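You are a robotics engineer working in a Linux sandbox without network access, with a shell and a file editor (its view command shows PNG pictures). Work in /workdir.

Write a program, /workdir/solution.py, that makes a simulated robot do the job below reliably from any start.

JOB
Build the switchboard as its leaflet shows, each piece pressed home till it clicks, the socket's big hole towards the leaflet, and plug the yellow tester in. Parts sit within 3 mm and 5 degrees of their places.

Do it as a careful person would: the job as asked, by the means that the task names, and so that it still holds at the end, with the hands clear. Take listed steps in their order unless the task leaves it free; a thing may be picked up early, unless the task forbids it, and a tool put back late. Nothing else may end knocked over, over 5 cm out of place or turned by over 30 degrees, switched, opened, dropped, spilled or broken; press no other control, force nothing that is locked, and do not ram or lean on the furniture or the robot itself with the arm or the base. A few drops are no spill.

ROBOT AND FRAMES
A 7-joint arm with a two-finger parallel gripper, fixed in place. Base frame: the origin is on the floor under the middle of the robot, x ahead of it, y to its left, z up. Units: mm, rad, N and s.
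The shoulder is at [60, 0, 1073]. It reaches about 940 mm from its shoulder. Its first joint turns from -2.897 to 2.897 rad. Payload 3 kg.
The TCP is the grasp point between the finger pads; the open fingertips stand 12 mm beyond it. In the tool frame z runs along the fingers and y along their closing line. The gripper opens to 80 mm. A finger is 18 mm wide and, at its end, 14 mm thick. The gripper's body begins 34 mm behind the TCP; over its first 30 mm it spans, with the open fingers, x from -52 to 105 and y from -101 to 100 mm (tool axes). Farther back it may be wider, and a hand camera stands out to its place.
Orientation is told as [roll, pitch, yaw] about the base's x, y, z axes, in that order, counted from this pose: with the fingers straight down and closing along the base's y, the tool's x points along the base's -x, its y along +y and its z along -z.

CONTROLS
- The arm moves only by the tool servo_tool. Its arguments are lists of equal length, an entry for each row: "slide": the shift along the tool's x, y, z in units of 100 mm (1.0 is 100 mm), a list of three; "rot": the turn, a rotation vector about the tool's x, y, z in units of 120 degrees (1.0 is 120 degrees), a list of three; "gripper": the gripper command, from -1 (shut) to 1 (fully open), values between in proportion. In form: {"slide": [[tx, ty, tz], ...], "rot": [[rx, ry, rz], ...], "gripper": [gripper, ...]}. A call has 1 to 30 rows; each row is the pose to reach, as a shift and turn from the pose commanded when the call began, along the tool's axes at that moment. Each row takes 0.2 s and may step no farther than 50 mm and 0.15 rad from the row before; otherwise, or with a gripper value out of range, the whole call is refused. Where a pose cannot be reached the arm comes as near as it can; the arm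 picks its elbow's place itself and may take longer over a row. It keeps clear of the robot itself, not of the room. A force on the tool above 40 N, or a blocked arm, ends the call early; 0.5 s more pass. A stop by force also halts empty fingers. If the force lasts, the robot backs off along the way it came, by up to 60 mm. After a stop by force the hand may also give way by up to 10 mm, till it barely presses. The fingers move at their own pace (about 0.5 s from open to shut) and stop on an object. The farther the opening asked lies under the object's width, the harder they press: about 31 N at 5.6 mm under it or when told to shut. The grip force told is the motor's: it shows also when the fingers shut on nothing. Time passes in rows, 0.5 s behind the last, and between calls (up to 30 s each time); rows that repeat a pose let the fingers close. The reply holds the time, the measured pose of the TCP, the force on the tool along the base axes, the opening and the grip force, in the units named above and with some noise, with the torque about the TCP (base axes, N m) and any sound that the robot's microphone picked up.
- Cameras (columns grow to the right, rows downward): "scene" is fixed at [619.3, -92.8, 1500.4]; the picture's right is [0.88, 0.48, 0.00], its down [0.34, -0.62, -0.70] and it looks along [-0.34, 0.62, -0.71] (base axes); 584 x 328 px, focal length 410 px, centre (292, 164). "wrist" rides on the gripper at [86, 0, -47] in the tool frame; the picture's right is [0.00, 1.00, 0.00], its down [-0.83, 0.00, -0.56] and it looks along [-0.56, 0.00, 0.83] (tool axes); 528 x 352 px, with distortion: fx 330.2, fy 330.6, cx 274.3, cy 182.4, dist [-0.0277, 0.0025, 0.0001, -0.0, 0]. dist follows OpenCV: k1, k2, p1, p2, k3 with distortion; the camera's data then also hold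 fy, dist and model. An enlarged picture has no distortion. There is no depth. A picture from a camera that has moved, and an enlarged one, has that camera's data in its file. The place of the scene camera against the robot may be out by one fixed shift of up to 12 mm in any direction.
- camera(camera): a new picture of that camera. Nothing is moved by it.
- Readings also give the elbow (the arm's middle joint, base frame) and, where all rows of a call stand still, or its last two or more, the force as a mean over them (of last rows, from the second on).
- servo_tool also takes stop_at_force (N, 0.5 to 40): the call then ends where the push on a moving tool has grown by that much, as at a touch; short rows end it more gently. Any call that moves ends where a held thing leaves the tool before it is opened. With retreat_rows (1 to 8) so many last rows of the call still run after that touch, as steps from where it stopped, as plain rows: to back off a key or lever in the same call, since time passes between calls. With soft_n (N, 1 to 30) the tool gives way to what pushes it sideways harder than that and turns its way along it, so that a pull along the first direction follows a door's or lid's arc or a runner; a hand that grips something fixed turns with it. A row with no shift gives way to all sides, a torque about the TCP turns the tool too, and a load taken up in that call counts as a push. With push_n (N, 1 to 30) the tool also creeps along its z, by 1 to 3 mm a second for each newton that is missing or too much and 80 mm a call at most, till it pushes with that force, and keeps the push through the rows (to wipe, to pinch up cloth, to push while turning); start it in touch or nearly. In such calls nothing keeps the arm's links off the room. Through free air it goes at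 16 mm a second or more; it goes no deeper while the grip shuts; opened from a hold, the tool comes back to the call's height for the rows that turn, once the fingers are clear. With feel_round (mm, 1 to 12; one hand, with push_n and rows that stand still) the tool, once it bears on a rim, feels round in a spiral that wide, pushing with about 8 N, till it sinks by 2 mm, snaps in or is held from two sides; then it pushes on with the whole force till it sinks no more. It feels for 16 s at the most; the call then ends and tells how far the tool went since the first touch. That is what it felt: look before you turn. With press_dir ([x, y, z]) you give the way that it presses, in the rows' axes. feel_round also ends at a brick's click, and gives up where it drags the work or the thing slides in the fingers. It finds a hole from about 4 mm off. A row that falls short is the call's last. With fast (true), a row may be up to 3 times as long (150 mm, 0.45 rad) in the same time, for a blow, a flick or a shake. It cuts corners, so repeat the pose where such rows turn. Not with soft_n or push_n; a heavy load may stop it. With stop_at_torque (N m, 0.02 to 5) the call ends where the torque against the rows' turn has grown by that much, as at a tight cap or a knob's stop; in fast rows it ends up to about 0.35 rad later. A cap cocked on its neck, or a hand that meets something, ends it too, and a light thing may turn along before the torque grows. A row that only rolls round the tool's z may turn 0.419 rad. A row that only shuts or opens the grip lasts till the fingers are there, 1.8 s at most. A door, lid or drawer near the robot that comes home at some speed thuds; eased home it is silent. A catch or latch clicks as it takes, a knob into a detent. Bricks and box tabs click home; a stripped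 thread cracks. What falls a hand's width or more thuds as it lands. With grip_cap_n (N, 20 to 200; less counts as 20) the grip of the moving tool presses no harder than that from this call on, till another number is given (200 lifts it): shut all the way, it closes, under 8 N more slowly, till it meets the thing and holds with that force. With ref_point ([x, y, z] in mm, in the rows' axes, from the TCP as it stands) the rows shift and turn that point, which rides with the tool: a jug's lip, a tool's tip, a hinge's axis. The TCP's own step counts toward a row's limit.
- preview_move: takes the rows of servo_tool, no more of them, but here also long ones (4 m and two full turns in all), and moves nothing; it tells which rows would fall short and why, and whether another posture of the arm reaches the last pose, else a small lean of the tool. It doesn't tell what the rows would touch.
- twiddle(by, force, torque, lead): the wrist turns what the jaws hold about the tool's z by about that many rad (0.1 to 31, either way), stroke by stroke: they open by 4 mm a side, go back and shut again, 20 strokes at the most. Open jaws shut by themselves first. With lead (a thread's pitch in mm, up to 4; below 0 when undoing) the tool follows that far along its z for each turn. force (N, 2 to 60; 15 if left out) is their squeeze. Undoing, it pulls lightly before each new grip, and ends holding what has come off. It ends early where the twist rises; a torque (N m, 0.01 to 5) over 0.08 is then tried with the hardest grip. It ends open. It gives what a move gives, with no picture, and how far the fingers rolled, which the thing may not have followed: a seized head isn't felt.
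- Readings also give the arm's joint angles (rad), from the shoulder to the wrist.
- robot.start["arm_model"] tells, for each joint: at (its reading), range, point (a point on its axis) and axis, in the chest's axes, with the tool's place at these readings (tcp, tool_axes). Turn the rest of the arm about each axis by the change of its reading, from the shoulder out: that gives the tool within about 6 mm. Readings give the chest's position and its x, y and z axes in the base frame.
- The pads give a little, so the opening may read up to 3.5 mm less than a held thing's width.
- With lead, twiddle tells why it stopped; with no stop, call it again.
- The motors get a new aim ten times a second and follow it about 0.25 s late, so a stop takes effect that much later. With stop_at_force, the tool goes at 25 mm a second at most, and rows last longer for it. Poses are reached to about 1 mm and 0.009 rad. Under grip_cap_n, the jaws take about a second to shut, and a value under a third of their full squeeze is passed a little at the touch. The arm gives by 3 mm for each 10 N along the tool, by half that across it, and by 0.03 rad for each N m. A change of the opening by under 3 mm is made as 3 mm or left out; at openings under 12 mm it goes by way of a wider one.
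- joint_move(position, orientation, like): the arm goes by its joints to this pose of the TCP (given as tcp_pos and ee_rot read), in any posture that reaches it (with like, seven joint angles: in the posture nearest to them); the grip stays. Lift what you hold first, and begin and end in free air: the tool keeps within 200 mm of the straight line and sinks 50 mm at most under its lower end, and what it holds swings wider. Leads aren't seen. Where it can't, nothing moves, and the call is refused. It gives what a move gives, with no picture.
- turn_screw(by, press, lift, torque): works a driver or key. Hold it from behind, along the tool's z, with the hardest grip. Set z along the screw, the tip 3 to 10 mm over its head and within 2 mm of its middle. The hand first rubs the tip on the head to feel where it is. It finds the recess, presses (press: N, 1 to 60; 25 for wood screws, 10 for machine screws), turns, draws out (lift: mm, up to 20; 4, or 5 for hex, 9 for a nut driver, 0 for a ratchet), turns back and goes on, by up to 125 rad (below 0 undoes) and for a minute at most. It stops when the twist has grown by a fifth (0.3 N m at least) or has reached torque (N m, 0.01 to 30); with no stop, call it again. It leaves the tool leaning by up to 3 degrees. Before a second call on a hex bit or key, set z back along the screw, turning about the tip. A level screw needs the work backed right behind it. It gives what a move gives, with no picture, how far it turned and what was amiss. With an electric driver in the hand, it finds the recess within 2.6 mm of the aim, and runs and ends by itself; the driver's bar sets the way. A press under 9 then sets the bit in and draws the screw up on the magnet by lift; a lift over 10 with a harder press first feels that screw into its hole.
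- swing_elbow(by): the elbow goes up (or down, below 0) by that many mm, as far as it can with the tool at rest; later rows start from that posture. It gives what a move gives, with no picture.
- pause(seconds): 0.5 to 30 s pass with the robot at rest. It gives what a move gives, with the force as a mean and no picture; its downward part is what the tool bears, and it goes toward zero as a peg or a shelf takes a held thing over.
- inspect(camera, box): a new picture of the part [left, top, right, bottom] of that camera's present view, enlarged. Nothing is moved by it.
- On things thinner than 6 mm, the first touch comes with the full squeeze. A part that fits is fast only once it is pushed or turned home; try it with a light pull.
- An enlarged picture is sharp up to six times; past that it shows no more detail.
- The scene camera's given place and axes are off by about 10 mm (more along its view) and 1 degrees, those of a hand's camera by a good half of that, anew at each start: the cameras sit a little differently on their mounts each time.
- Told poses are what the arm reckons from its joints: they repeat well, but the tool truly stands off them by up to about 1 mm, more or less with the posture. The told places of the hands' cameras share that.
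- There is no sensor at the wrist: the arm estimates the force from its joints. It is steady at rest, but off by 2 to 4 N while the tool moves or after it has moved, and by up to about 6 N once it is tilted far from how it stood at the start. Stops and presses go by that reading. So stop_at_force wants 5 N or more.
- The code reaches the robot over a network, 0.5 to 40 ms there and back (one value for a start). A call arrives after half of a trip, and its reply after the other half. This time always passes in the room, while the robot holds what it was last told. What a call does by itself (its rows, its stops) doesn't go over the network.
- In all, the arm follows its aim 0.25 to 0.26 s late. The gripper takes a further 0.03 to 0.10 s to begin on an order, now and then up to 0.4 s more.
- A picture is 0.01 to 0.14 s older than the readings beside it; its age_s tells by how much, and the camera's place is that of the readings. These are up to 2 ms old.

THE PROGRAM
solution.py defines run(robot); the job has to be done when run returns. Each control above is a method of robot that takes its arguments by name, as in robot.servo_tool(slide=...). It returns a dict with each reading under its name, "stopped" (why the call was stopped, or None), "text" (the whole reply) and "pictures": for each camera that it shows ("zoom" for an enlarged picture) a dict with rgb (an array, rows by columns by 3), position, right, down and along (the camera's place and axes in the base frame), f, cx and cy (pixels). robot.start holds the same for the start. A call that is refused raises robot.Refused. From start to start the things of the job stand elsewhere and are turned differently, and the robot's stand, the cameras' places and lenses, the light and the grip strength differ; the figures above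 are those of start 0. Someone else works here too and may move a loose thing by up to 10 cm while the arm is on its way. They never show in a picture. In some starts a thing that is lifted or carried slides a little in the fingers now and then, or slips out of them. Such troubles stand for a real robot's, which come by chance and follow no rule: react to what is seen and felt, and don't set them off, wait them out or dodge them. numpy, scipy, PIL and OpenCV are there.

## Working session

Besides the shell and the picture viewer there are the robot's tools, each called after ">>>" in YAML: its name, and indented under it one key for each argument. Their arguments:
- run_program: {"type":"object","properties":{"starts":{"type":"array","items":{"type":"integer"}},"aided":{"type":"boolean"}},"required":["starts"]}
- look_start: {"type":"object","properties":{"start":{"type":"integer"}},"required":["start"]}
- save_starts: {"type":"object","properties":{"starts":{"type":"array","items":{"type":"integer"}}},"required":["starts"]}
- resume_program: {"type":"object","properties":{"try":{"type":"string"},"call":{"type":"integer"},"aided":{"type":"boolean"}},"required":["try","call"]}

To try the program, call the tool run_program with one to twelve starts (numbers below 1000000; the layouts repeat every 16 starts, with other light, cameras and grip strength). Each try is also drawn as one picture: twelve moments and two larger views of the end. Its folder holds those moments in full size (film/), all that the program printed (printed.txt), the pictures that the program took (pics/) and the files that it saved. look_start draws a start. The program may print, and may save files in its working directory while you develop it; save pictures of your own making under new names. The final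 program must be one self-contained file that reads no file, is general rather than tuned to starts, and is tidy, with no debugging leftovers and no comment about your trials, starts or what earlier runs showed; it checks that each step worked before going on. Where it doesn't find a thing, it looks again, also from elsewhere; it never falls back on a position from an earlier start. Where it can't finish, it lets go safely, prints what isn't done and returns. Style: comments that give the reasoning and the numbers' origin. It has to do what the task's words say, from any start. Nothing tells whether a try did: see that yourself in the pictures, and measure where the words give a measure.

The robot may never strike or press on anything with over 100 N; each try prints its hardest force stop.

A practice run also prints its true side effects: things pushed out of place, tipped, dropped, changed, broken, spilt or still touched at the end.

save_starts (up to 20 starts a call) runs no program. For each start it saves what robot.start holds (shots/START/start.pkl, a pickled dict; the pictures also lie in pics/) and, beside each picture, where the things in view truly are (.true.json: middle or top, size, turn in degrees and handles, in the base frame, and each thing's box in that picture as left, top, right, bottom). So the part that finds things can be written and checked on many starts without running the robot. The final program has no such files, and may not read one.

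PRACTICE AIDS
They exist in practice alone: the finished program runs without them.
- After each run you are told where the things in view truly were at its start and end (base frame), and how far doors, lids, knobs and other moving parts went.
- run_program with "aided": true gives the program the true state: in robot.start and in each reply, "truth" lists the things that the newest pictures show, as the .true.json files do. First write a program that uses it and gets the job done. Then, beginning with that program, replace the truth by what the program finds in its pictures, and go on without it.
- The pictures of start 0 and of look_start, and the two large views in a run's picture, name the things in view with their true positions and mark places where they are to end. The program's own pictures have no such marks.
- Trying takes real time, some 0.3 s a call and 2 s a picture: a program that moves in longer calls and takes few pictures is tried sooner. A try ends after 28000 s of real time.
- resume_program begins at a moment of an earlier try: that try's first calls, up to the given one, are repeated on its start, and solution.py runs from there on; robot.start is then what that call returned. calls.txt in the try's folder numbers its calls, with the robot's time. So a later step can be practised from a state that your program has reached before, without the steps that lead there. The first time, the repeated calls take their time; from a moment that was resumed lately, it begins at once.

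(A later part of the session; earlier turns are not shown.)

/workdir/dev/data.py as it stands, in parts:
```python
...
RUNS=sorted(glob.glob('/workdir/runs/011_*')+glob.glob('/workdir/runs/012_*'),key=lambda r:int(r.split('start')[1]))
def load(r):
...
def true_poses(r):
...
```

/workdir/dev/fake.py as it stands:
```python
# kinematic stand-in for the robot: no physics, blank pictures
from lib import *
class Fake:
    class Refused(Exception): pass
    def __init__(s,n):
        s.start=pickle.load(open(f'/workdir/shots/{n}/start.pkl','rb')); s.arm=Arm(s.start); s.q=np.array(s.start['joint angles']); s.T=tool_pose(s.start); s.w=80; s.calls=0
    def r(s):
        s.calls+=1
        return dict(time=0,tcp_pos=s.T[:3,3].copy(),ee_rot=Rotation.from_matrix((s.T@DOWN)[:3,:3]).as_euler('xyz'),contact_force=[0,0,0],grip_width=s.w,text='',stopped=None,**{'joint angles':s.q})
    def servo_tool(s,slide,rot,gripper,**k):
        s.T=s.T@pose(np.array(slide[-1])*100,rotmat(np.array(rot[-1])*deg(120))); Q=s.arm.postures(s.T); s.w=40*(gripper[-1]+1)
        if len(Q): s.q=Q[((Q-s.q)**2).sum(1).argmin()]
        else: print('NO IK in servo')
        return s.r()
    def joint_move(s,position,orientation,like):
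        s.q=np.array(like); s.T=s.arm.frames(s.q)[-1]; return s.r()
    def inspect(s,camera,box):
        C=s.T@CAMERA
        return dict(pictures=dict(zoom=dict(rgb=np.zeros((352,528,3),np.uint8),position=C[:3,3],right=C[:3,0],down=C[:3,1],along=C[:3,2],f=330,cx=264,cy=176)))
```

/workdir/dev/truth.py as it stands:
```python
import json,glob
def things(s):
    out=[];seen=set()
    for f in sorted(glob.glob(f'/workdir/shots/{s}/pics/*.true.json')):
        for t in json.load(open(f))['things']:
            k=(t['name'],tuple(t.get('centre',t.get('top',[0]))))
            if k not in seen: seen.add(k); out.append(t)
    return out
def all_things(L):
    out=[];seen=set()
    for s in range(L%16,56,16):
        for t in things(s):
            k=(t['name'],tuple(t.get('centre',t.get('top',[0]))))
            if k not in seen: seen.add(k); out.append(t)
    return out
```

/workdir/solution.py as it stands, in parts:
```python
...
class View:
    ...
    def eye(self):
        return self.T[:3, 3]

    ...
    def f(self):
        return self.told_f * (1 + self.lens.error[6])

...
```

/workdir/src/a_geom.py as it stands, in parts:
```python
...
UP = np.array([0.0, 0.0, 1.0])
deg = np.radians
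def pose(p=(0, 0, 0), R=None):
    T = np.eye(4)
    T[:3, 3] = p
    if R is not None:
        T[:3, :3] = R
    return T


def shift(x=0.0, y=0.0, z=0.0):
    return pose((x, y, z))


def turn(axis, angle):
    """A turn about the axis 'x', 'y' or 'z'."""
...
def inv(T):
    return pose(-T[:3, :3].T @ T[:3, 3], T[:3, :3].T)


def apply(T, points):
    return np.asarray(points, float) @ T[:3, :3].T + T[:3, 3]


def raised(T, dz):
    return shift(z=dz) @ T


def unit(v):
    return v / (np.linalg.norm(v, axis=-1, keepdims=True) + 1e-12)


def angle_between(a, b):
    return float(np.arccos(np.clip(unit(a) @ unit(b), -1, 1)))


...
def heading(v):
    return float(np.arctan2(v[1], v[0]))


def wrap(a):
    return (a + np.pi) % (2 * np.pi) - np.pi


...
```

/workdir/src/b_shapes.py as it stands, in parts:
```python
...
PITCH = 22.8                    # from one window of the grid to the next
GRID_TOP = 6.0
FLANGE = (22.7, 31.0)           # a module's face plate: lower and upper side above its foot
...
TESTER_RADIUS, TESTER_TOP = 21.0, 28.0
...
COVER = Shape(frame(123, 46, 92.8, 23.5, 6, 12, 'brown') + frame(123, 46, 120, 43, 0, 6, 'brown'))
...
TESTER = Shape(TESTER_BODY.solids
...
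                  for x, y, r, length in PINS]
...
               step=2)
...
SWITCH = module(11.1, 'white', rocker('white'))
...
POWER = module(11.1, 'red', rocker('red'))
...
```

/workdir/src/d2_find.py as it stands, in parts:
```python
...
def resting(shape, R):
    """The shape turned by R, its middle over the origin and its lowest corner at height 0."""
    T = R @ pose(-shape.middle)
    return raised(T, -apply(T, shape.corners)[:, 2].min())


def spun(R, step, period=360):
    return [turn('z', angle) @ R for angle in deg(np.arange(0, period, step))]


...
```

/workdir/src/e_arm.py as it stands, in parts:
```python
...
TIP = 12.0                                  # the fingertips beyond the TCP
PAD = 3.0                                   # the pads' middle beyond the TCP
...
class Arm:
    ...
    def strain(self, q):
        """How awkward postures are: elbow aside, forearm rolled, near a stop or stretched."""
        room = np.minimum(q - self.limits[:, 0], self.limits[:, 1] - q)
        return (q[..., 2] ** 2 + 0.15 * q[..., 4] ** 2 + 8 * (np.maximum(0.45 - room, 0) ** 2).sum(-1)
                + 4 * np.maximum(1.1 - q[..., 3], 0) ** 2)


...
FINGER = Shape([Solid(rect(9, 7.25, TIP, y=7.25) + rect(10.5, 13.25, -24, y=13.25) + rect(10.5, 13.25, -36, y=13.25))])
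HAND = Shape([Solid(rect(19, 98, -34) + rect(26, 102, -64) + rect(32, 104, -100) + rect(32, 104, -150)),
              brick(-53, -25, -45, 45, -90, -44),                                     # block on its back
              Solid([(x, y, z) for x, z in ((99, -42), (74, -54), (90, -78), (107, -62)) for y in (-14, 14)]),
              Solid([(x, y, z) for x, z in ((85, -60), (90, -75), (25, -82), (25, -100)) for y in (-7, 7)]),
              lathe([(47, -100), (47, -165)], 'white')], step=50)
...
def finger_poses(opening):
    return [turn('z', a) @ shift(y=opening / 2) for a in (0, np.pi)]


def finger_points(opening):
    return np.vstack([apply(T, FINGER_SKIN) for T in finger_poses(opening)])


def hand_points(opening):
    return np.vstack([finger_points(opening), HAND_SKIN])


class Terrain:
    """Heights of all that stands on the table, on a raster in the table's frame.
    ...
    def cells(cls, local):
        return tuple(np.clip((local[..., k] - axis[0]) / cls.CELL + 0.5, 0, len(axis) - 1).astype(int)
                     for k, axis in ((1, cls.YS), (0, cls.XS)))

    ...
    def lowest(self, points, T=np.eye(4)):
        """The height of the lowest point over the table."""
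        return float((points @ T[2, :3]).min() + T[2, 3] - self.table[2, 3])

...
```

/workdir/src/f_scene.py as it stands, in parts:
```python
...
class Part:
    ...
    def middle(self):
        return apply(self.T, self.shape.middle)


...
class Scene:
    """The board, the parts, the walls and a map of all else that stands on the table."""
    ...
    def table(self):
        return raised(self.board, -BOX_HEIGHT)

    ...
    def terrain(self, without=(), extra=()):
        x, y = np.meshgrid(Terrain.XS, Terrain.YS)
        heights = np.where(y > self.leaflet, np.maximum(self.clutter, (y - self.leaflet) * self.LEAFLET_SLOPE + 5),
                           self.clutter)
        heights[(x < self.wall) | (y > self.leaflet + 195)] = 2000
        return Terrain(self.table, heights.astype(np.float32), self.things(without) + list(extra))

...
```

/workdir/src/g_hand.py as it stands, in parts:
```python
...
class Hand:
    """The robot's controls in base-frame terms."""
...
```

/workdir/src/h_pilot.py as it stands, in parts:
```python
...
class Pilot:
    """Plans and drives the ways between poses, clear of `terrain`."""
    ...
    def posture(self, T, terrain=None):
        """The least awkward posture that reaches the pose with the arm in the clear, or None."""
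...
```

View /tmp/a.png

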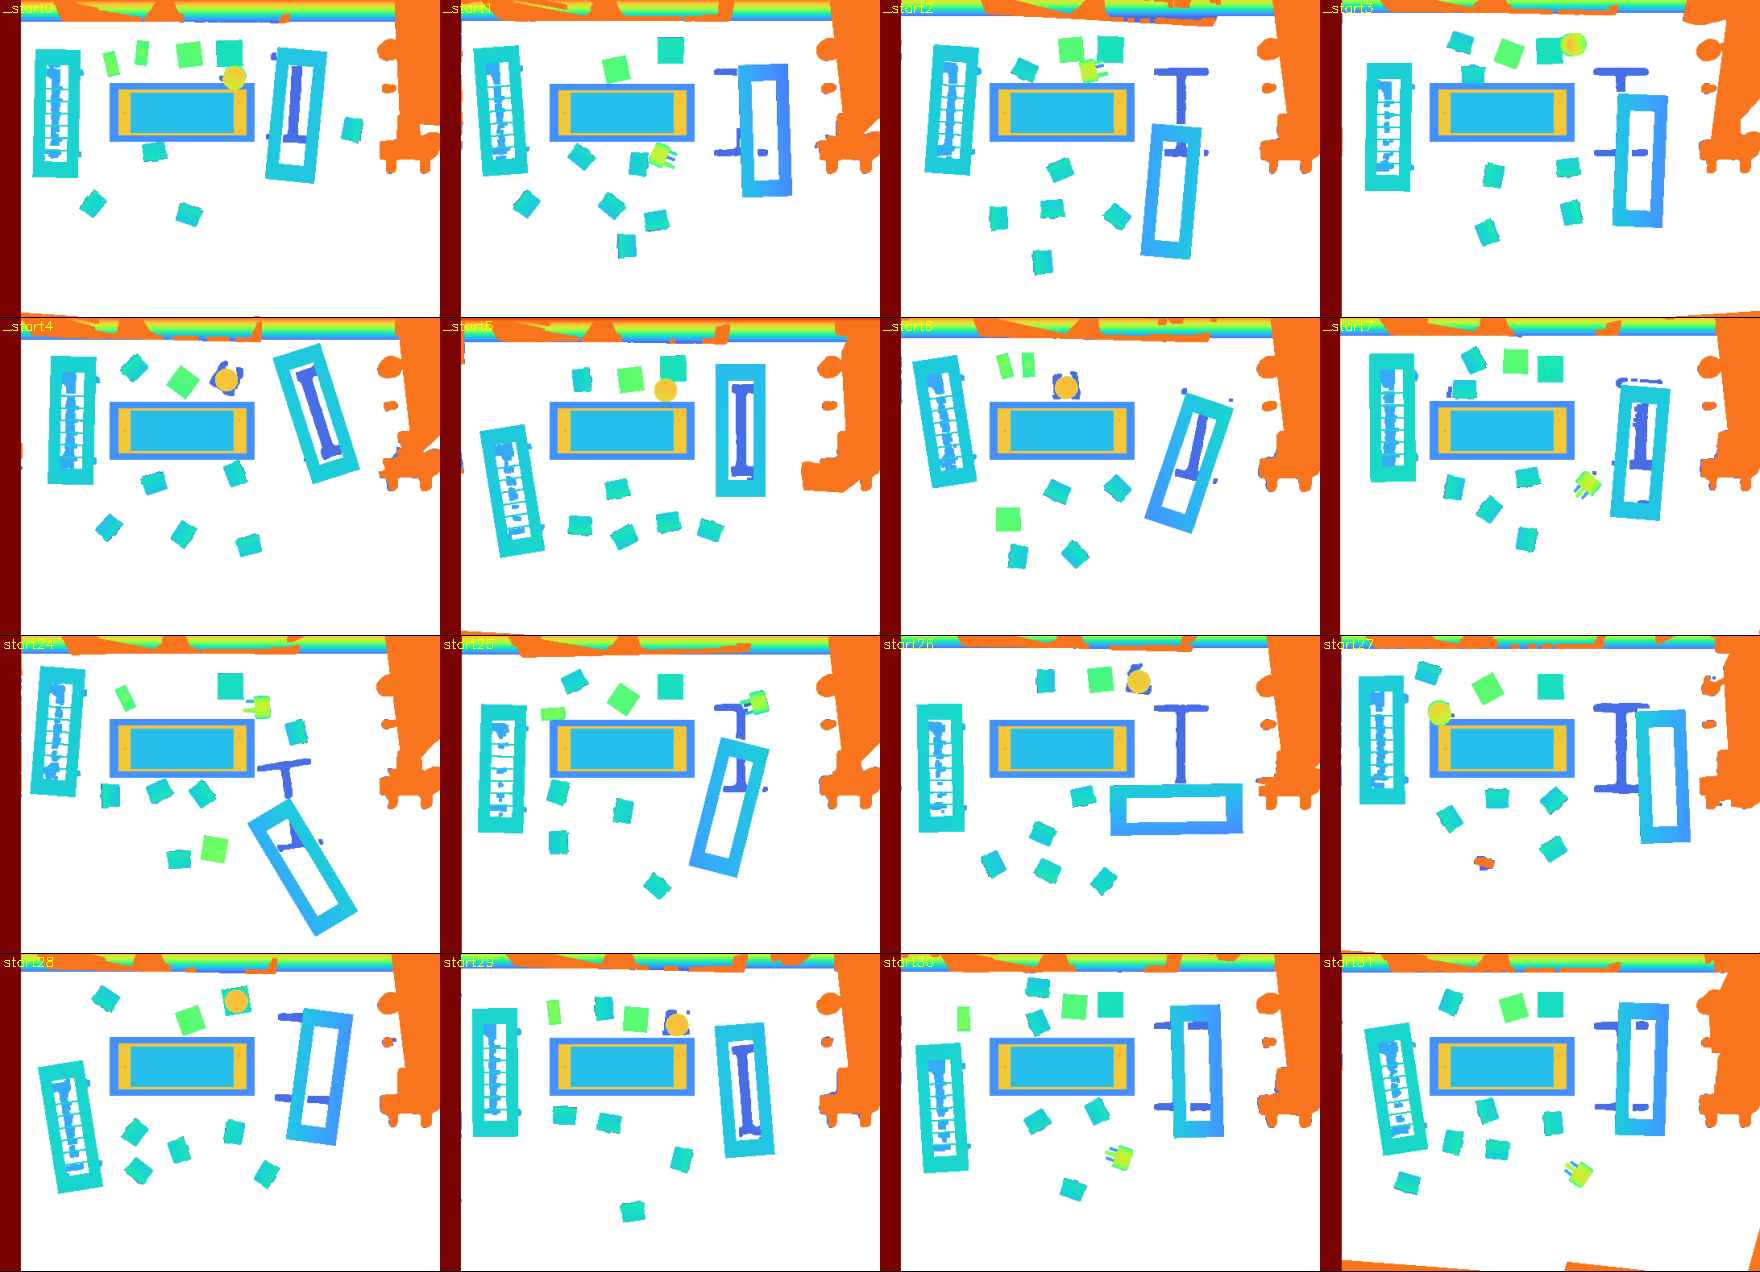

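```bash
cd /workdir; cat > src/i_grips.py <<'E'


# ======================================================================
# Ways to hold the parts, and what to do with them
# ======================================================================
X, Y, Z = np.eye(3)


class Grip:
    """A pinch on a part, told in the part's axes.

    The fingers close along `closing` on a face whose corners are `face`. They lean by `lean` about
    that line (above 0 the camera rises) and reach `depth` mm under the face's top; `gap` is the
    air beside each of them on the way down.
    """

    def __init__(self, closing, face, width, lean, depth, gap, cost):
        self.closing, self.face, self.width = closing, np.array(face, float), width
        self.lean, self.depth, self.opening = lean, depth, width + 2 * gap
        self.cost = cost + 1.5 * abs(lean)

    def tool(self, T):
        """The tool's pose for the part at T."""
        y = T[:3, :3] @ self.closing
        x = unit(np.cross(y, -UP))
        face = apply(T, self.face)
        tool = pose(face.mean(0), np.column_stack([x, y, np.cross(x, y)])) @ turn('y', self.lean) @ shift(z=-PAD)
        corner = apply(tool, [(-9, 0, TIP), (9, 0, TIP)])[:, 2].min()
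        return raised(tool, face[:, 2].max() - self.depth - corner)

    def points(self):
        return np.vstack([hand_points(self.opening), finger_points(self.width)])


# Leans that the hand's camera and the block on its back allow next to the table. A module needs
# 86 degrees to stand up; they are shared between picking it up and setting it down.
LEANS = deg([0, -10, 10, -20, 20, -26, -30, 30, 40, 46, 50])
DEPTHS = ((19, 0), (16, 0.1), (13, 0.4), (10, 0.9), (6.5, 1.6))     # and the price of a shallow hold
GAPS = ((7, 0), (3.5, 0.8))


def grips(shape, T):
    """All pinches of the shape at T whose closing line is about level."""
    if shape is GRID:
        # Through two windows, or at an end where the middle is out of reach. The fingers just fit.
        spans = [(x, 2 * PITCH + 2.4, 0.03 * abs(x)) for x in PITCH * np.arange(-2, 2)] + [(-104.5, 29, 3), (104.5, 29, 3)]
        faces = [(X, [(x, 0, GRID_TOP)], width, cost) for x, width, cost in spans]
        leans, depths, gaps = deg([0, -8, 8, -16, 16]), ((6, 0),), ((2, 0),)
    elif shape is COVER:
        # By one rail, and only just deep enough: the inner finger will hang over the modules.
        faces = [(Y, [(x, y, 12)], 22.5, 0.04 * abs(x)) for x in (0, -25, 25, -50, 50) for y in (-34.75, 34.75)]
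        leans, depths, gaps = deg([0, -8, 8, -16, 16]), ((5.5, 0),), ((6, 0), (3.5, 0.8))
    elif shape is TESTER:
        level = np.cross(T[2, :3], Z)
        first = heading(level) if np.linalg.norm(level) > 0.1 else 0.0
        faces = [(turn('z', first + a)[:3, 0], [(0, 0, 6), (0, 0, 25)], 2 * TESTER_RADIUS, 0)
                 for a in deg(np.arange(0, 180, 15))]
        leans, depths, gaps = LEANS, DEPTHS, GAPS
    else:
        half = shape.high[0]
        faces = [(Y, [(x, 0, z) for x in (-half, half) for z in FLANGE], 45, 0)]
        faces += [(X, [(0, y + shove, z) for y in (-22.5, 22.5) for z in FLANGE], 2 * half, 0.2 + abs(shove) / 20)
                  for shove in ((0, -10, 10) if abs(T[2, 1]) < 0.5 else (0,))]
        # Between foot and face a finger lies on the button, so that is the last resort.
        faces += [(Z, [(x, 0, shape.middle[2]) for x in (1.4 - half, half - 1.4)], min(shape.high[2], 34.2), 3)]
        leans, depths, gaps = LEANS, DEPTHS, GAPS
    return [Grip(sign * closing, face, width, lean, depth, gap, cost + shallow + tight + 4 * abs(T[2, :3] @ closing))
            for closing, face, width, cost in faces if abs(T[2, :3] @ closing) < 0.37
            for sign, lean, (depth, shallow), (gap, tight) in itertools.product((1, -1), leans, depths, gaps)]


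def stances(shape):
    """The ways a part may be set down, by how many more regrips it then needs."""
    if shape is TESTER:
        return [[ON_PINS], [turn('y', deg(90)) @ spin for spin in spun(LEVEL, 15)]]
    if shape in (GRID, COVER):
        return [[LEVEL]]
    return [[LEVEL], [turn(axis, sign * LYING) for axis in ('yx' if shape is SOCKET else 'y') for sign in (1, -1)]]


class Move:
    """A pick, and the pose that the part is brought to: its seat, or a place on the table."""

    def __init__(self, part, grip, goal, mounts, cost):
        self.part, self.grip, self.goal, self.mounts, self.cost = part, grip, goal, mounts, cost


class Planner:
    """Chooses the next move for a part in a terrain that holds everything but this part."""
    CRAMPED = {18.0: 0, 12.0: 0.1, 7.5: 0.3, 4.5: 0.8, 3.0: 1.8, 1.5: 4}       # by the room round the hand

    def __init__(self, pilot, scene, part, terrain):
        self.pilot, self.scene, self.part, self.shape, self.terrain = pilot, scene, part, part.shape, terrain

    def over_table(self, tool, width):
        """Whether the fingers stay 2 mm over the table, and the hand, which is known less well, 5 mm."""
        corners = np.vstack([apply(T, FINGER.corners) for T in finger_poses(width)])
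        return self.terrain.lowest(corners, tool) > 2 and self.terrain.lowest(HAND.corners, tool) > 5

    def price(self, tool, grip, least=1.5):
        """What it costs to bring the hand straight down to a pose; infinite if it can't be done."""
        if not self.over_table(tool, grip.width):
            return np.inf
        room = self.terrain.room(grip.points(), tool)
        q = self.pilot.posture(tool, self.terrain) if room >= least else None
        above = self.pilot.posture(raised(tool, 50), self.terrain) if q is not None else None
        return np.inf if above is None else self.CRAMPED[room] + 0.5 * self.pilot.arm.strain(q)

    def seats(self, grip, G):
        """The seat poses that can be reached holding the part like this, with their costs."""
        slant = angle_between(G[:3, 2], -Z)
        if self.shape is TESTER:
            fits = slant < deg(33) and grip.depth > 12
        elif self.shape in (GRID, COVER):
            fits = True
        else:   # neighbours and the grid leave only the upper part of the plate's ends free
            fits = slant < deg(13) and grip.closing[1] and grip.depth < FLANGE[1] - FLANGE[0]
        for spin in spun(LEVEL, 360 if self.shape in (GRID, SOCKET, TESTER) else 180) if fits else ():
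            seat = self.scene.board @ self.part.seat @ spin
            # A rocker's higher end should point at the leaflet.
            reversed_rocker = self.shape in (SWITCH, POWER) and spin[0, 0] < 0
            yield seat, self.price(raised(seat @ G, 15), grip) + 4 * slant + 2 * reversed_rocker

    def mount(self, T):
        """The best move straight from T to the seat, or None."""
        best = None
        for grip in sorted(grips(self.shape, T), key=lambda grip: grip.cost):
            if best and grip.cost > best.cost:
                break
            tool = grip.tool(T)
            seat, cost = min(self.seats(grip, inv(T) @ tool), key=lambda s: s[1], default=(None, np.inf))
            cost += grip.cost
            if cost < (best.cost if best else np.inf):
                cost += self.price(tool, grip)
                if cost < (best.cost if best else np.inf):
                    best = Move(self.part, grip, seat, True, cost)
        return best

    def picks(self, T, turns_to=None):
        """The feasible grips at T, cheapest first, as (cost, grip, stance); with `turns_to` only
        those in which the part can be set down in one of these stances."""
        found = []
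        for grip in sorted(grips(self.shape, T), key=lambda grip: grip.cost):
            if len(found) >= 4 and grip.cost > sorted(f[0] for f in found)[3]:
                break
            tool = grip.tool(T)
            stance = None
            if turns_to:
                laid = [(self.terrain.table @ resting(self.shape, R) @ inv(T) @ tool, R) for R in turns_to]
                laid = [(angle_between(end[:3, 2], -UP) + 3 * abs(end[2, 1]), R) for end, R in laid
                        if abs(end[2, 1]) < 0.3 and self.over_table(end, grip.width)]
                if not laid:
                    continue
                awkward, stance = min(laid, key=lambda option: option[0])
            cost = grip.cost + self.price(tool, grip) + (awkward if turns_to else 0)
            if cost < np.inf:
                found.append((cost, grip, stance))
        return sorted(found, key=lambda f: f[0])[:4]

    def spots(self, near):
        """Free places on the table between the robot and the box, the roomy and near ones first."""
        free = cv2.distanceTransform(np.uint8(self.terrain.heights < -1), cv2.DIST_L2, 3) * Terrain.CELL
        local = np.array([(x, y, 0) for x in range(-190, 231, 35) for y in range(-300, -99, 28)], float)
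        room, spots = free[Terrain.cells(local)], apply(self.terrain.table, local)
        reach = np.linalg.norm((spots - self.pilot.arm.shoulder)[:, :2], axis=1)
        cost = (np.maximum(85 - room, 0) / 25 + np.linalg.norm((spots - near)[:, :2], axis=1) / 200
                + np.abs(reach - 520) / 150)
        return [(cost[k], spots[k]) for k in np.argsort(cost) if room[k] > min(self.shape.radius, 50) + 8][:14]

    def lay(self, grip, G, stance, near, goes_on=None):
        """The best pose on the table for the part held like this, from which `goes_on` is true; and its cost."""
        options = []
        for spot_cost, spot in self.spots(near):
            if len(options) >= 12 and spot_cost > min(cost for cost, _ in options):
                break
            for R in spun(stance, 20):
                T = pose(spot) @ resting(self.shape, R)
                turned = abs(wrap(heading((T @ G)[:3, 1]) - heading((self.part.T @ G)[:3, 1])))
                cost = spot_cost + 0.2 * turned + self.price(T @ G, grip, 7.5)
                if cost < np.inf:
                    options.append((cost, T))
        options.sort(key=lambda option: option[0])
        return next(((cost, T) for cost, T in options[:25] if goes_on is None or goes_on(T)), (np.inf, None))

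    def shift_over(self, ranks=(0, 1)):
        """The best move to a free place: standing the part up if one move does that, else onto its side."""
        T, ways = self.part.T, stances(self.shape)
        tests = (self.mount, lambda laid: self.picks(laid, ways[0]))
        for rank in ranks[:len(ways)]:
            best = None
            for cost, grip, stance in self.picks(T, ways[rank]):
                if best is None or cost + 1 < best.cost:
                    more, goal = self.lay(grip, inv(T) @ grip.tool(T), stance, self.part.middle, tests[rank])
                    if goal is not None and (best is None or cost + more < best.cost):
                        best = Move(self.part, grip, goal, False, cost + more)
            if best:
                return best
        return None
E
cat > dev/t_plan.py <<'E'
from fake import *
from data import *
import time
sel=[int(a) for a in sys.argv[1:]]
def scene_of(r):
    n,views,B,lens=load(r); S=Scene(B); S.wall,S.leaflet,S.clutter,S.rest=pickle.load(open(r+'/room.pkl','rb'))
    tr=[(nm,T) for nm,T,_ in true_poses(r)]
    for p,(nm,T) in zip(S.parts+[S.block],pickle.load(open(r+'/found.pkl','rb'))):
        p.T=T
        if T is None or (p.shape is TESTER and n in (3,25)): p.T=dict(tr).get(nm)
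    return n,S
def show(m): g=m.grip; return f"{'M' if m.mounts else 'L' if m.goal[2,2]<.9 else 'U'}[{'xyz'[np.abs(g.closing).argmax()]} {np.degrees(g.lean):.0f} d{g.depth:.0f} c{m.cost:.1f}]"
if __name__=='__main__':
  for r in RUNS:
    if sel and int(r.split('start')[1]) not in sel: continue
    n,S=scene_of(r); h=Hand(Fake(n)); P=Pilot(h); t0=time.time(); line=f'{n}: '
    for p in S.parts:
        line+=p.name.split()[0][:4]+' '
        for k in range(4):
            pl=Planner(P,S,p,S.terrain([p])); m=pl.mount(p.T) or pl.shift_over()
            if m is None: line+='**NONE** '; break
            line+=show(m)+' '; p.T=m.goal
            if m.mounts: break
        p.T=S.board@p.seat; p.mounted=True
    print(line,round(time.time()-t0))
E
export OMP_NUM_THREADS=1 OPENBLAS_NUM_THREADS=1; python dev/t_plan.py 0 1 2 3 4 5 6 7 > /tmp/o1 & python dev/t_plan.py 24 25 26 27 28 29 30 31 > /tmp/o2; wait; cat /tmp/o1 /tmp/o2
```

```text
0: grid **NONE** firs U[x 10 d16 c4.1] M[y 0 d6 c1.7] seco L[y 10 d19 c2.1] U[y -30 d19 c2.4] M[y 0 d6 c1.9] bell U[x 10 d13 c4.1] M[y 0 d6 c1.9] circ L[y 0 d19 c0.6] U[y -30 d16 c2.4] M[y 0 d6 c1.9] pilo U[y -30 d19 c3.7] M[y 0 d6 c1.9] powe U[y -26 d19 c2.2] M[y 0 d6 c1.9] sock U[x 10 d16 c3.8] M[y 0 d6 c1.7] cove M[y 0 d6 c1.1] test M[y 0 d16 c1.5]  6
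1: grid **NONE** firs U[y -26 d10 c6.3] M[y 0 d6 c1.6] seco L[y 0 d19 c0.3] U[y -26 d16 c2.7] M[y 0 d6 c1.9] bell L[z -20 d6 c9.3] U[y -26 d16 c3.3] M[y 0 d6 c1.9] circ U[y -30 d16 c4.9] M[y 0 d6 c1.9] pilo **NONE** powe U[y 50 d6 c8.3] M[y 0 d6 c1.9] sock M[y 0 d6 c1.8] cove M[y 0 d6 c2.0] test **NONE**  5
2: grid **NONE** firs L[y 10 d19 c2.9] U[y -30 d16 c5.2] M[y 0 d6 c1.7] seco U[y -26 d10 c6.1] M[y 0 d6 c2.0] bell **NONE** circ L[y 0 d19 c0.3] U[y -26 d6 c4.2] M[y 0 d6 c1.9] pilo U[y -30 d16 c3.1] M[y 0 d6 c1.9] powe U[y -26 d19 c3.2] M[y 0 d6 c1.9] sock M[y 0 d6 c6.7] cove M[y 0 d6 c1.0] test **NONE**  6
3: grid **NONE** firs L[y 0 d10 c2.9] U[y -26 d6 c6.4] M[y 0 d6 c1.6] seco U[y -26 d16 c3.1] M[y 0 d6 c1.9] bell L[y 0 d10 c5.4] U[y -30 d16 c2.8] M[y 0 d6 c1.9] circ **NONE** pilo U[y -26 d16 c3.1] M[y 0 d6 c1.9] powe U[y -26 d19 c2.1] M[y 0 d6 c1.9] sock M[y -10 d6 c4.5] cove M[y 0 d6 c2.1] test U[x 10 d10 c4.7] M[x 10 d19 c0.4]  7
4: grid **NONE** firs L[y 20 d19 c3.1] U[y -30 d19 c4.1] M[y 10 d6 c2.9] seco L[y 0 d6 c9.2] U[y -26 d6 c5.1] M[y 0 d6 c1.9] bell L[z 0 d13 c6.7] U[y 50 d16 c4.0] M[y 0 d6 c1.9] circ U[y -26 d16 c2.6] M[y 0 d6 c1.9] pilo U[y -30 d19 c2.9] M[y 0 d6 c1.9] powe U[y -30 d16 c3.0] M[y 0 d6 c1.9] sock U[x 0 d13 c2.8] M[y 0 d6 c1.7] cove M[y 0 d6 c1.6] test M[x 0 d19 c0.0]  9
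5: grid **NONE** firs U[y -26 d16 c2.9] M[y 0 d6 c1.6] seco U[y -26 d13 c3.3] M[y 0 d6 c1.9] bell **NONE** circ U[y -26 d10 c4.1] M[y 0 d6 c1.9] pilo U[y -26 d19 c2.5] M[y 0 d6 c1.9] powe U[y -26 d19 c2.2] M[y 0 d6 c1.9] sock **NONE** cove M[y 0 d6 c1.2] test M[x 10 d16 c0.8]  3
6: grid **NONE** firs U[x 20 d6 c7.9] M[y 0 d6 c1.9] seco U[y 50 d16 c4.6] M[y 0 d6 c1.9] bell U[x 10 d16 c3.3] M[y 0 d6 c2.2] circ L[z 0 d13 c5.0] U[y -30 d19 c2.9] M[y 0 d6 c1.9] pilo U[y -26 d19 c3.5] M[y 10 d6 c3.5] powe U[y -26 d19 c2.5] M[y 0 d6 c1.9] sock M[y 0 d6 c1.8] cove M[y -8 d6 c2.4] test M[x 0 d19 c0.5]  6
7: grid **NONE** firs L[z 10 d10 c7.5] U[y -26 d6 c5.6] M[y 0 d6 c1.6] seco L[y 0 d6 c4.1] U[y -30 d16 c3.2] M[y 0 d6 c1.9] bell L[y 0 d16 c1.1] U[y -30 d16 c2.4] M[y 0 d6 c1.9] circ L[z 0 d13 c5.0] U[y -30 d16 c3.3] M[y 0 d6 c1.9] pilo U[y -26 d6 c9.0] M[y 0 d6 c1.9] powe U[y -26 d19 c2.2] M[y 0 d6 c1.9] sock **NONE** cove M[y 8 d6 c2.4] test U[x -20 d6 c5.3] M[x 10 d19 c0.5]  6
24: grid **NONE** firs U[y 50 d10 c6.0] M[y 0 d6 c1.6] seco U[y -30 d16 c4.8] M[y 0 d6 c2.0] bell **NONE** circ L[y 0 d6 c3.4] L[y 0 d19 c0.7] L[y 0 d19 c0.7] L[y 0 d19 c0.7] pilo L[z 0 d13 c4.4] U[y -30 d16 c2.6] M[y 0 d6 c1.9] powe L[z -10 d10 c6.9] U[y -30 d16 c6.4] M[y 0 d6 c1.9] sock M[y 0 d6 c1.9] cove M[y 0 d6 c1.0] test U[x -20 d6 c6.5] M[x 10 d19 c0.6]  9
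25: grid **NONE** firs L[z 0 d13 c5.9] U[y -26 d6 c5.9] M[y 0 d6 c1.6] seco M[y 0 d6 c2.1] bell L[y 10 d6 c5.3] U[y -26 d10 c6.0] M[y 0 d6 c1.9] circ U[y -30 d6 c5.3] M[y 0 d6 c1.9] pilo L[y 10 d6 c4.3] U[y -26 d10 c3.8] M[y 0 d6 c1.9] powe U[y -26 d19 c2.5] M[y 0 d6 c1.9] sock M[y 0 d6 c2.1] cove M[y 0 d6 c1.0] test U[x -20 d16 c3.5] M[x -10 d19 c0.4]  5
26: grid **NONE** firs U[y -26 d19 c3.1] M[y 0 d6 c1.6] seco L[y 0 d16 c0.4] U[y -26 d13 c2.8] M[y 0 d6 c1.9] bell L[z 30 d6 c10.5] U[y -30 d19 c2.3] M[y 0 d6 c1.9] circ U[y -30 d16 c3.2] M[y 0 d6 c1.9] pilo U[y -26 d10 c5.6] M[y 0 d6 c1.9] powe L[y 0 d19 c0.3] U[y -30 d19 c2.1] M[y 0 d6 c1.9] sock U[x 20 d10 c9.2] M[y 0 d6 c1.7] cove M[y 0 d6 c1.2] test M[x 20 d19 c2.0]  7
27: grid **NONE** firs L[y 0 d16 c1.8] L[y 0 d19 c0.2] L[y 0 d19 c0.2] L[y 0 d19 c0.2] seco L[y -30 d10 c5.3] U[y -30 d10 c7.6] M[y 0 d6 c2.0] bell U[y -30 d19 c3.9] M[y 0 d6 c1.9] circ U[y 50 d16 c5.2] M[y 0 d6 c2.0] pilo U[y -30 d16 c3.8] M[y 0 d6 c2.0] powe U[y -26 d13 c3.0] M[y 0 d6 c1.9] sock M[y 10 d6 c4.6] cove M[y 0 d6 c2.4] test M[x 10 d13 c1.4]  6
28: grid **NONE** firs L[y 0 d10 c2.6] U[y -30 d16 c3.7] M[y 0 d6 c1.6] seco U[y -30 d19 c2.9] M[y 0 d6 c1.9] bell L[y -10 d10 c3.0] U[y -30 d6 c4.9] M[y 0 d6 c1.9] circ U[y -26 d13 c3.2] M[y 0 d6 c1.9] pilo U[y -30 d16 c3.1] M[y 0 d6 c1.9] powe **NONE** sock U[x 0 d13 c2.2] M[y 0 d6 c1.7] cove M[y 0 d6 c1.4] test M[x 0 d16 c0.5]  4
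29: grid **NONE** firs U[y -26 d19 c2.8] M[y 0 d6 c1.6] seco U[x 10 d16 c3.6] M[y 0 d6 c1.9] bell **NONE** circ U[y -30 d16 c3.1] M[y 0 d6 c1.9] pilo L[y -10 d19 c1.3] U[y 50 d6 c8.1] M[y 0 d6 c1.9] powe U[y -26 d19 c2.5] M[y 0 d6 c1.9] sock M[y 0 d6 c3.3] cove M[y 0 d6 c1.1] test M[x 0 d19 c0.1]  4
30: grid **NONE** firs L[z -10 d10 c7.1] U[y -30 d19 c2.5] M[y 0 d6 c1.6] seco M[y 10 d6 c3.4] bell L[z 10 d6 c10.1] U[y -30 d19 c2.6] M[y 0 d6 c1.9] circ U[y -30 d16 c2.8] M[y 0 d6 c1.9] pilo U[y -26 d19 c2.8] M[y 0 d6 c1.9] powe L[y 20 d6 c6.8] U[y -26 d16 c2.9] M[y 0 d6 c1.9] sock M[y 0 d6 c6.5] cove M[y 0 d6 c1.2] test U[x -20 d19 c2.4] M[x 10 d19 c0.6]  5
31: grid **NONE** firs **NONE** seco L[y 0 d19 c0.6] U[y -30 d16 c2.6] M[y 0 d6 c1.9] bell U[y -30 d16 c3.5] M[y 0 d6 c1.9] circ L[y 0 d19 c0.9] U[y -30 d16 c2.4] M[y 0 d6 c1.9] pilo L[z -20 d13 c6.3] U[y 50 d16 c2.6] M[y 0 d6 c1.9] powe L[y 0 d6 c3.0] U[y 50 d16 c2.5] M[y 0 d6 c1.9] sock U[x 10 d13 c4.8] M[y 0 d6 c1.7] cove M[y 0 d6 c1.2] test U[x -20 d19 c2.1] M[x 10 d19 c0.4]  5
```

```bash
cd /workdir; wc -l src/*.py dev/*.py; cat src/a_geom.py src/b_shapes.py
```

```text
   178 src/a_geom.py
    58 src/b_shapes.py
   211 src/c_fit.py
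   105 src/d0_box.py
   100 src/d1_colour.py
   125 src/d2_find.py
   184 src/e_arm.py
   117 src/f_scene.py
    90 src/g_hand.py
   109 src/h_pilot.py
   198 src/i_grips.py
    41 dev/base0.py
    22 dev/cal1.py
    32 dev/cal2.py
    38 dev/data.py
    19 dev/fake.py
    13 dev/kin0.py
    21 dev/lib.py
     2 dev/maps.py
    63 dev/metro.py
    15 dev/mont.py
    10 dev/showlog.py
    30 dev/survey1.py
    34 dev/survey2.py
    11 dev/t_box.py
    20 dev/t_find.py
     6 dev/t_ik.py
    25 dev/t_plan.py
    25 dev/t_scene.py
    26 dev/tri.py
    15 dev/truth.py
  1943 total
import itertools
import cv2
import numpy as np
from scipy import ndimage
from scipy.optimize import least_squares
from scipy.spatial import ConvexHull
from scipy.spatial.transform import Rotation

# ======================================================================
# Poses: 4 x 4 matrices, lengths in mm
# ======================================================================
UP = np.array([0.0, 0.0, 1.0])
deg = np.radians


def pose(p=(0, 0, 0), R=None):
    T = np.eye(4)
    T[:3, 3] = p
    if R is not None:
        T[:3, :3] = R
    return T


def shift(x=0.0, y=0.0, z=0.0):
    return pose((x, y, z))


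def turn(axis, angle):
    """A turn about the axis 'x', 'y' or 'z'."""
    i, j = {'x': (1, 2), 'y': (2, 0), 'z': (0, 1)}[axis]
    T = np.eye(4)
    T[i, i] = T[j, j] = np.cos(angle)
    T[j, i] = np.sin(angle)
    T[i, j] = -T[j, i]
    return T


def rotmat(rotvec):
    return cv2.Rodrigues(np.array(rotvec, float))[0]


def rotvec(R):
    return Rotation.from_matrix(R[:3, :3]).as_rotvec()


def inv(T):
    return pose(-T[:3, :3].T @ T[:3, 3], T[:3, :3].T)


def apply(T, points):
    return np.asarray(points, float) @ T[:3, :3].T + T[:3, 3]


def raised(T, dz):
    return shift(z=dz) @ T


def unit(v):
    return v / (np.linalg.norm(v, axis=-1, keepdims=True) + 1e-12)


def angle_between(a, b):
    return float(np.arccos(np.clip(unit(a) @ unit(b), -1, 1)))


def apart(A, B):
    """Distance and angle between two poses."""
    cos = (np.trace(A[:3, :3].T @ B[:3, :3]) - 1) / 2
    return float(np.linalg.norm(A[:3, 3] - B[:3, 3])), float(np.arccos(np.clip(cos, -1, 1)))


def between(A, B, t):
    """The pose the fraction t of the straight way from A to B."""
    R = A[:3, :3] @ rotmat(t * rotvec(A[:3, :3].T @ B[:3, :3]))
    return pose(A[:3, 3] + t * (B[:3, 3] - A[:3, 3]), R)


def heading(v):
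    return float(np.arctan2(v[1], v[0]))


def wrap(a):
    return (a + np.pi) % (2 * np.pi) - np.pi


# ======================================================================
# Shapes: unions of convex solids, used both for seeing and for planning
# ======================================================================
class Solid:
    """The convex hull of some corners, with one colour."""

    def __init__(self, corners, colour='white'):
        self.corners = np.array(corners, float)
        self.colour = colour
        hull = ConvexHull(self.corners)
        eq = hull.equations
        self.planes = eq[np.unique(eq.round(4) + 0.0, axis=0, return_index=True)[1]]
        self.edges = []         # (end, end, normal, normal)
        for i, neighbours in enumerate(hull.neighbors):
            for j in neighbours:
                if j > i and eq[i, :3] @ eq[j, :3] < 0.9995:
                    a, b = np.intersect1d(hull.simplices[i], hull.simplices[j])
                    self.edges.append((self.corners[a], self.corners[b], eq[i, :3], eq[j, :3]))

    def distance(self, points):
        """A lower bound of the distance to the solid; below 0 inside it."""
        return (points @ self.planes[:, :3].T + self.planes[:, 3]).max(-1)

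    def blocks(self, points, eye):
        """Whether the solid stands between each point and the eye."""
        d = points @ self.planes[:, :3].T + self.planes[:, 3] + 0.05
        rate = self.planes[:, :3] @ eye + self.planes[:, 3] + 0.05 - d
        t = -d / np.where(np.abs(rate) < 1e-9, 1e-9, rate)
        enter = np.where(rate < 0, t, 0).max(1)
        leave = np.where(rate >= 0, t, 1).min(1)
        return np.maximum(enter, 0) < np.minimum(leave, 1)


def rect(hx, hy, z, x=0.0, y=0.0):
    return [(x - hx, y - hy, z), (x + hx, y - hy, z), (x + hx, y + hy, z), (x - hx, y + hy, z)]


def ring(r, z, x=0.0, y=0.0, n=16):
    return [(x + r * np.cos(a), y + r * np.sin(a), z) for a in np.arange(n) * 2 * np.pi / n]


def brick(x0, x1, y0, y1, z0, z1, colour='white'):
    return Solid(list(itertools.product((x0, x1), (y0, y1), (z0, z1))), colour)


def lathe(profile, colour, x=0.0, y=0.0, n=16):
    """A round solid about z from (radius, height) pairs."""
    return Solid([p for r, z in profile for p in ring(r, z, x, y, n)], colour)


def frame(hx, hy, wx, wy, z0, z1, colour):
    """A rectangular frame: outer half sizes hx, hy, window half sizes wx, wy."""
    return [brick(-hx, hx, -hy, -wy, z0, z1, colour), brick(-hx, hx, wy, hy, z0, z1, colour),
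            brick(-hx, -wx, -wy, wy, z0, z1, colour), brick(wx, hx, -wy, wy, z0, z1, colour)]


class Shape:
    """Solids, and marks (outlines of holes on faces that look up, with their colour)."""

    def __init__(self, solids, marks=(), step=3.0):
        self.solids = sorted(solids, key=lambda solid: solid.corners[:, 2].mean())
        self.marks = [(np.array(outline, float), colour) for outline, colour in marks]
        self.corners = np.vstack([s.corners for s in solids])
        self.low, self.high = self.corners.min(0), self.corners.max(0)
        self.middle = (self.low + self.high) / 2
        self.radius = float(np.linalg.norm(self.corners - self.middle, axis=1).max())
        edges = [e for s in solids for e in s.edges]
        for outline, _ in self.marks:
            edges += [(a, b, UP, UP) for a, b in zip(outline, np.roll(outline, 1, 0))]
        rows = []
        for a, b, n1, n2 in edges:
            length = np.linalg.norm(b - a)
            n = max(1, int(round(length / step)))
            rows += [np.r_[a + (b - a) * (k + 0.5) / n, (b - a) / length, n1, n2, length / n]
                     for k in range(n)]
        rows = np.array(rows)
        p, n1, n2 = rows[:, 0:3], rows[:, 6:9], rows[:, 9:12]
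        # Where two solids meet flush, the seam is no edge.
        buried1 = self.distance(p + 0.1 * n1 - 0.05 * n2) < 0
        buried2 = self.distance(p + 0.1 * n2 - 0.05 * n1) < 0
        hollow = self.distance(p + 0.1 * (n1 + n2)) < 0
        rows = rows[np.where(buried1 | buried2, hollow & (buried1 ^ buried2), True)]
        self.points, self.tangents, self.n1, self.n2 = (rows[:, k:k + 3] for k in (0, 3, 6, 9))
        self.lengths = rows[:, 12]
        # Facets of a round face (under 35 degrees apart) only show as its outline.
        cos = (self.n1 * self.n2).sum(1)
        self.sharp = (cos < np.cos(deg(35))) | (cos > 0.9999)

    def distance(self, points):
        return np.min([s.distance(points) for s in self.solids], axis=0)

    def blocks(self, points, eye):
        return np.any([s.blocks(points, eye) for s in self.solids], axis=0)
# ======================================================================
# The kit. Sizes were measured in calibrated close-ups, to about 0.3 mm.
# In the board's frame the origin is the middle of the box's rim, x runs
# from the light switches to the socket and y points at the leaflet.
# ======================================================================
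BOX_HEIGHT = 49.5               # the rim above the table
PITCH = 22.8                    # from one window of the grid to the next
GRID_TOP = 6.0
FLANGE = (22.7, 31.0)           # a module's face plate: lower and upper side above its foot
PEGS = ((-106.0, 0.0), (106.0, 20.0))
# The socket's holes and the tester's pins: x, y, radius and length of the pin.
PINS = ((0.0, 12.5, 3.5, 20.6), (9.53, -9.72, 2.5, 15.9), (-9.53, -9.72, 2.5, 15.9))
TESTER_RADIUS, TESTER_TOP = 21.0, 28.0

BOX = Shape(frame(119, 42, 96, 38, -39, 0, 'white')
            + [brick(-96, 96, -38, 38, -39, -33, 'white'),
               brick(-135, 135, -54, 54, -BOX_HEIGHT, -39, 'brown')]
            + [lathe([(2.9, 0), (2.9, 3.2), (1.9, 4.3)], 'dark', x, y) for x, y in PEGS])
GRID = Shape(frame(119, 42, 90, 21.2, 0, GRID_TOP, 'dark')
             + [brick(x - 1.2, x + 1.2, -21.2, 21.2, 0, GRID_TOP, 'dark') for x in PITCH * np.arange(-3, 3)],
             [(rect(3.5, 3.5, GRID_TOP, x, y), 'hole') for x, y in PEGS])
COVER = Shape(frame(123, 46, 92.8, 23.5, 6, 12, 'brown') + frame(123, 46, 120, 43, 0, 6, 'brown'))
REST_HEIGHT = {GRID: 14.0, COVER: 6.0}      # the wooden rests that these two come on
TESTER_BODY = Shape([lathe([(20, 0), (TESTER_RADIUS, 1), (TESTER_RADIUS, 25), (18, TESTER_TOP)], 'yellow', n=32)], step=2)
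TESTER = Shape(TESTER_BODY.solids
               + [lathe([(r - 0.9, -length), (r, 1.2 - length), (r, 0)], 'brass', x, y, 12)
                  for x, y, r, length in PINS]
               + [lathe([(2.5, TESTER_TOP), (2.5, TESTER_TOP + 0.8)], 'glass', x, 8, 12) for x in (-10, 0, 10)],
               step=2)
PIN_BLOCK = Shape([brick(-24, 24, -24, 24, 0, 23, 'wood')],
                  [(ring(r + 0.8, 23, x, y), 'hole') for x, y, r, _ in PINS])


def module(half_width, colour, extras=(), marks=()):
    """A dark body with a chamfered foot under a face plate that is 45 mm long."""
    x, y = half_width - 1.35, 20.8
    body = Solid(rect(x - 2, y - 2, 0) + rect(x, y, 2.2) + rect(x, y, FLANGE[0]), 'dark')
    plate = brick(-half_width, half_width, -22.5, 22.5, *FLANGE, colour)
    return Shape([body, plate, *extras], marks, step=2)


def rocker(colour):
    """Two wedges; the higher one points at the leaflet."""
    return [Solid([(x, v, z) for x in (-8.5, 8.5) for v, z in ((0, 31), (0, 33), (y, 31), (y, top))], colour)
            for y, top in ((-17, 34.0), (17, 35.1))]


def button(radius, colour):
    return [lathe([(radius, 31), (radius, 33.4), (radius - 0.8, 34.2)], colour)]


SWITCH = module(11.1, 'white', rocker('white'))
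BELL = module(11.1, 'blue', button(7.3, 'white'))
BREAKER = module(11.1, 'dark', button(5, 'orange'))
LAMP = module(11.1, 'green', button(6, 'green'))
POWER = module(11.1, 'red', rocker('red'))
SOCKET = module(22.5, 'white', marks=[(ring(r + 0.35, 31, x, y), 'hole') for x, y, r, _ in PINS])
```

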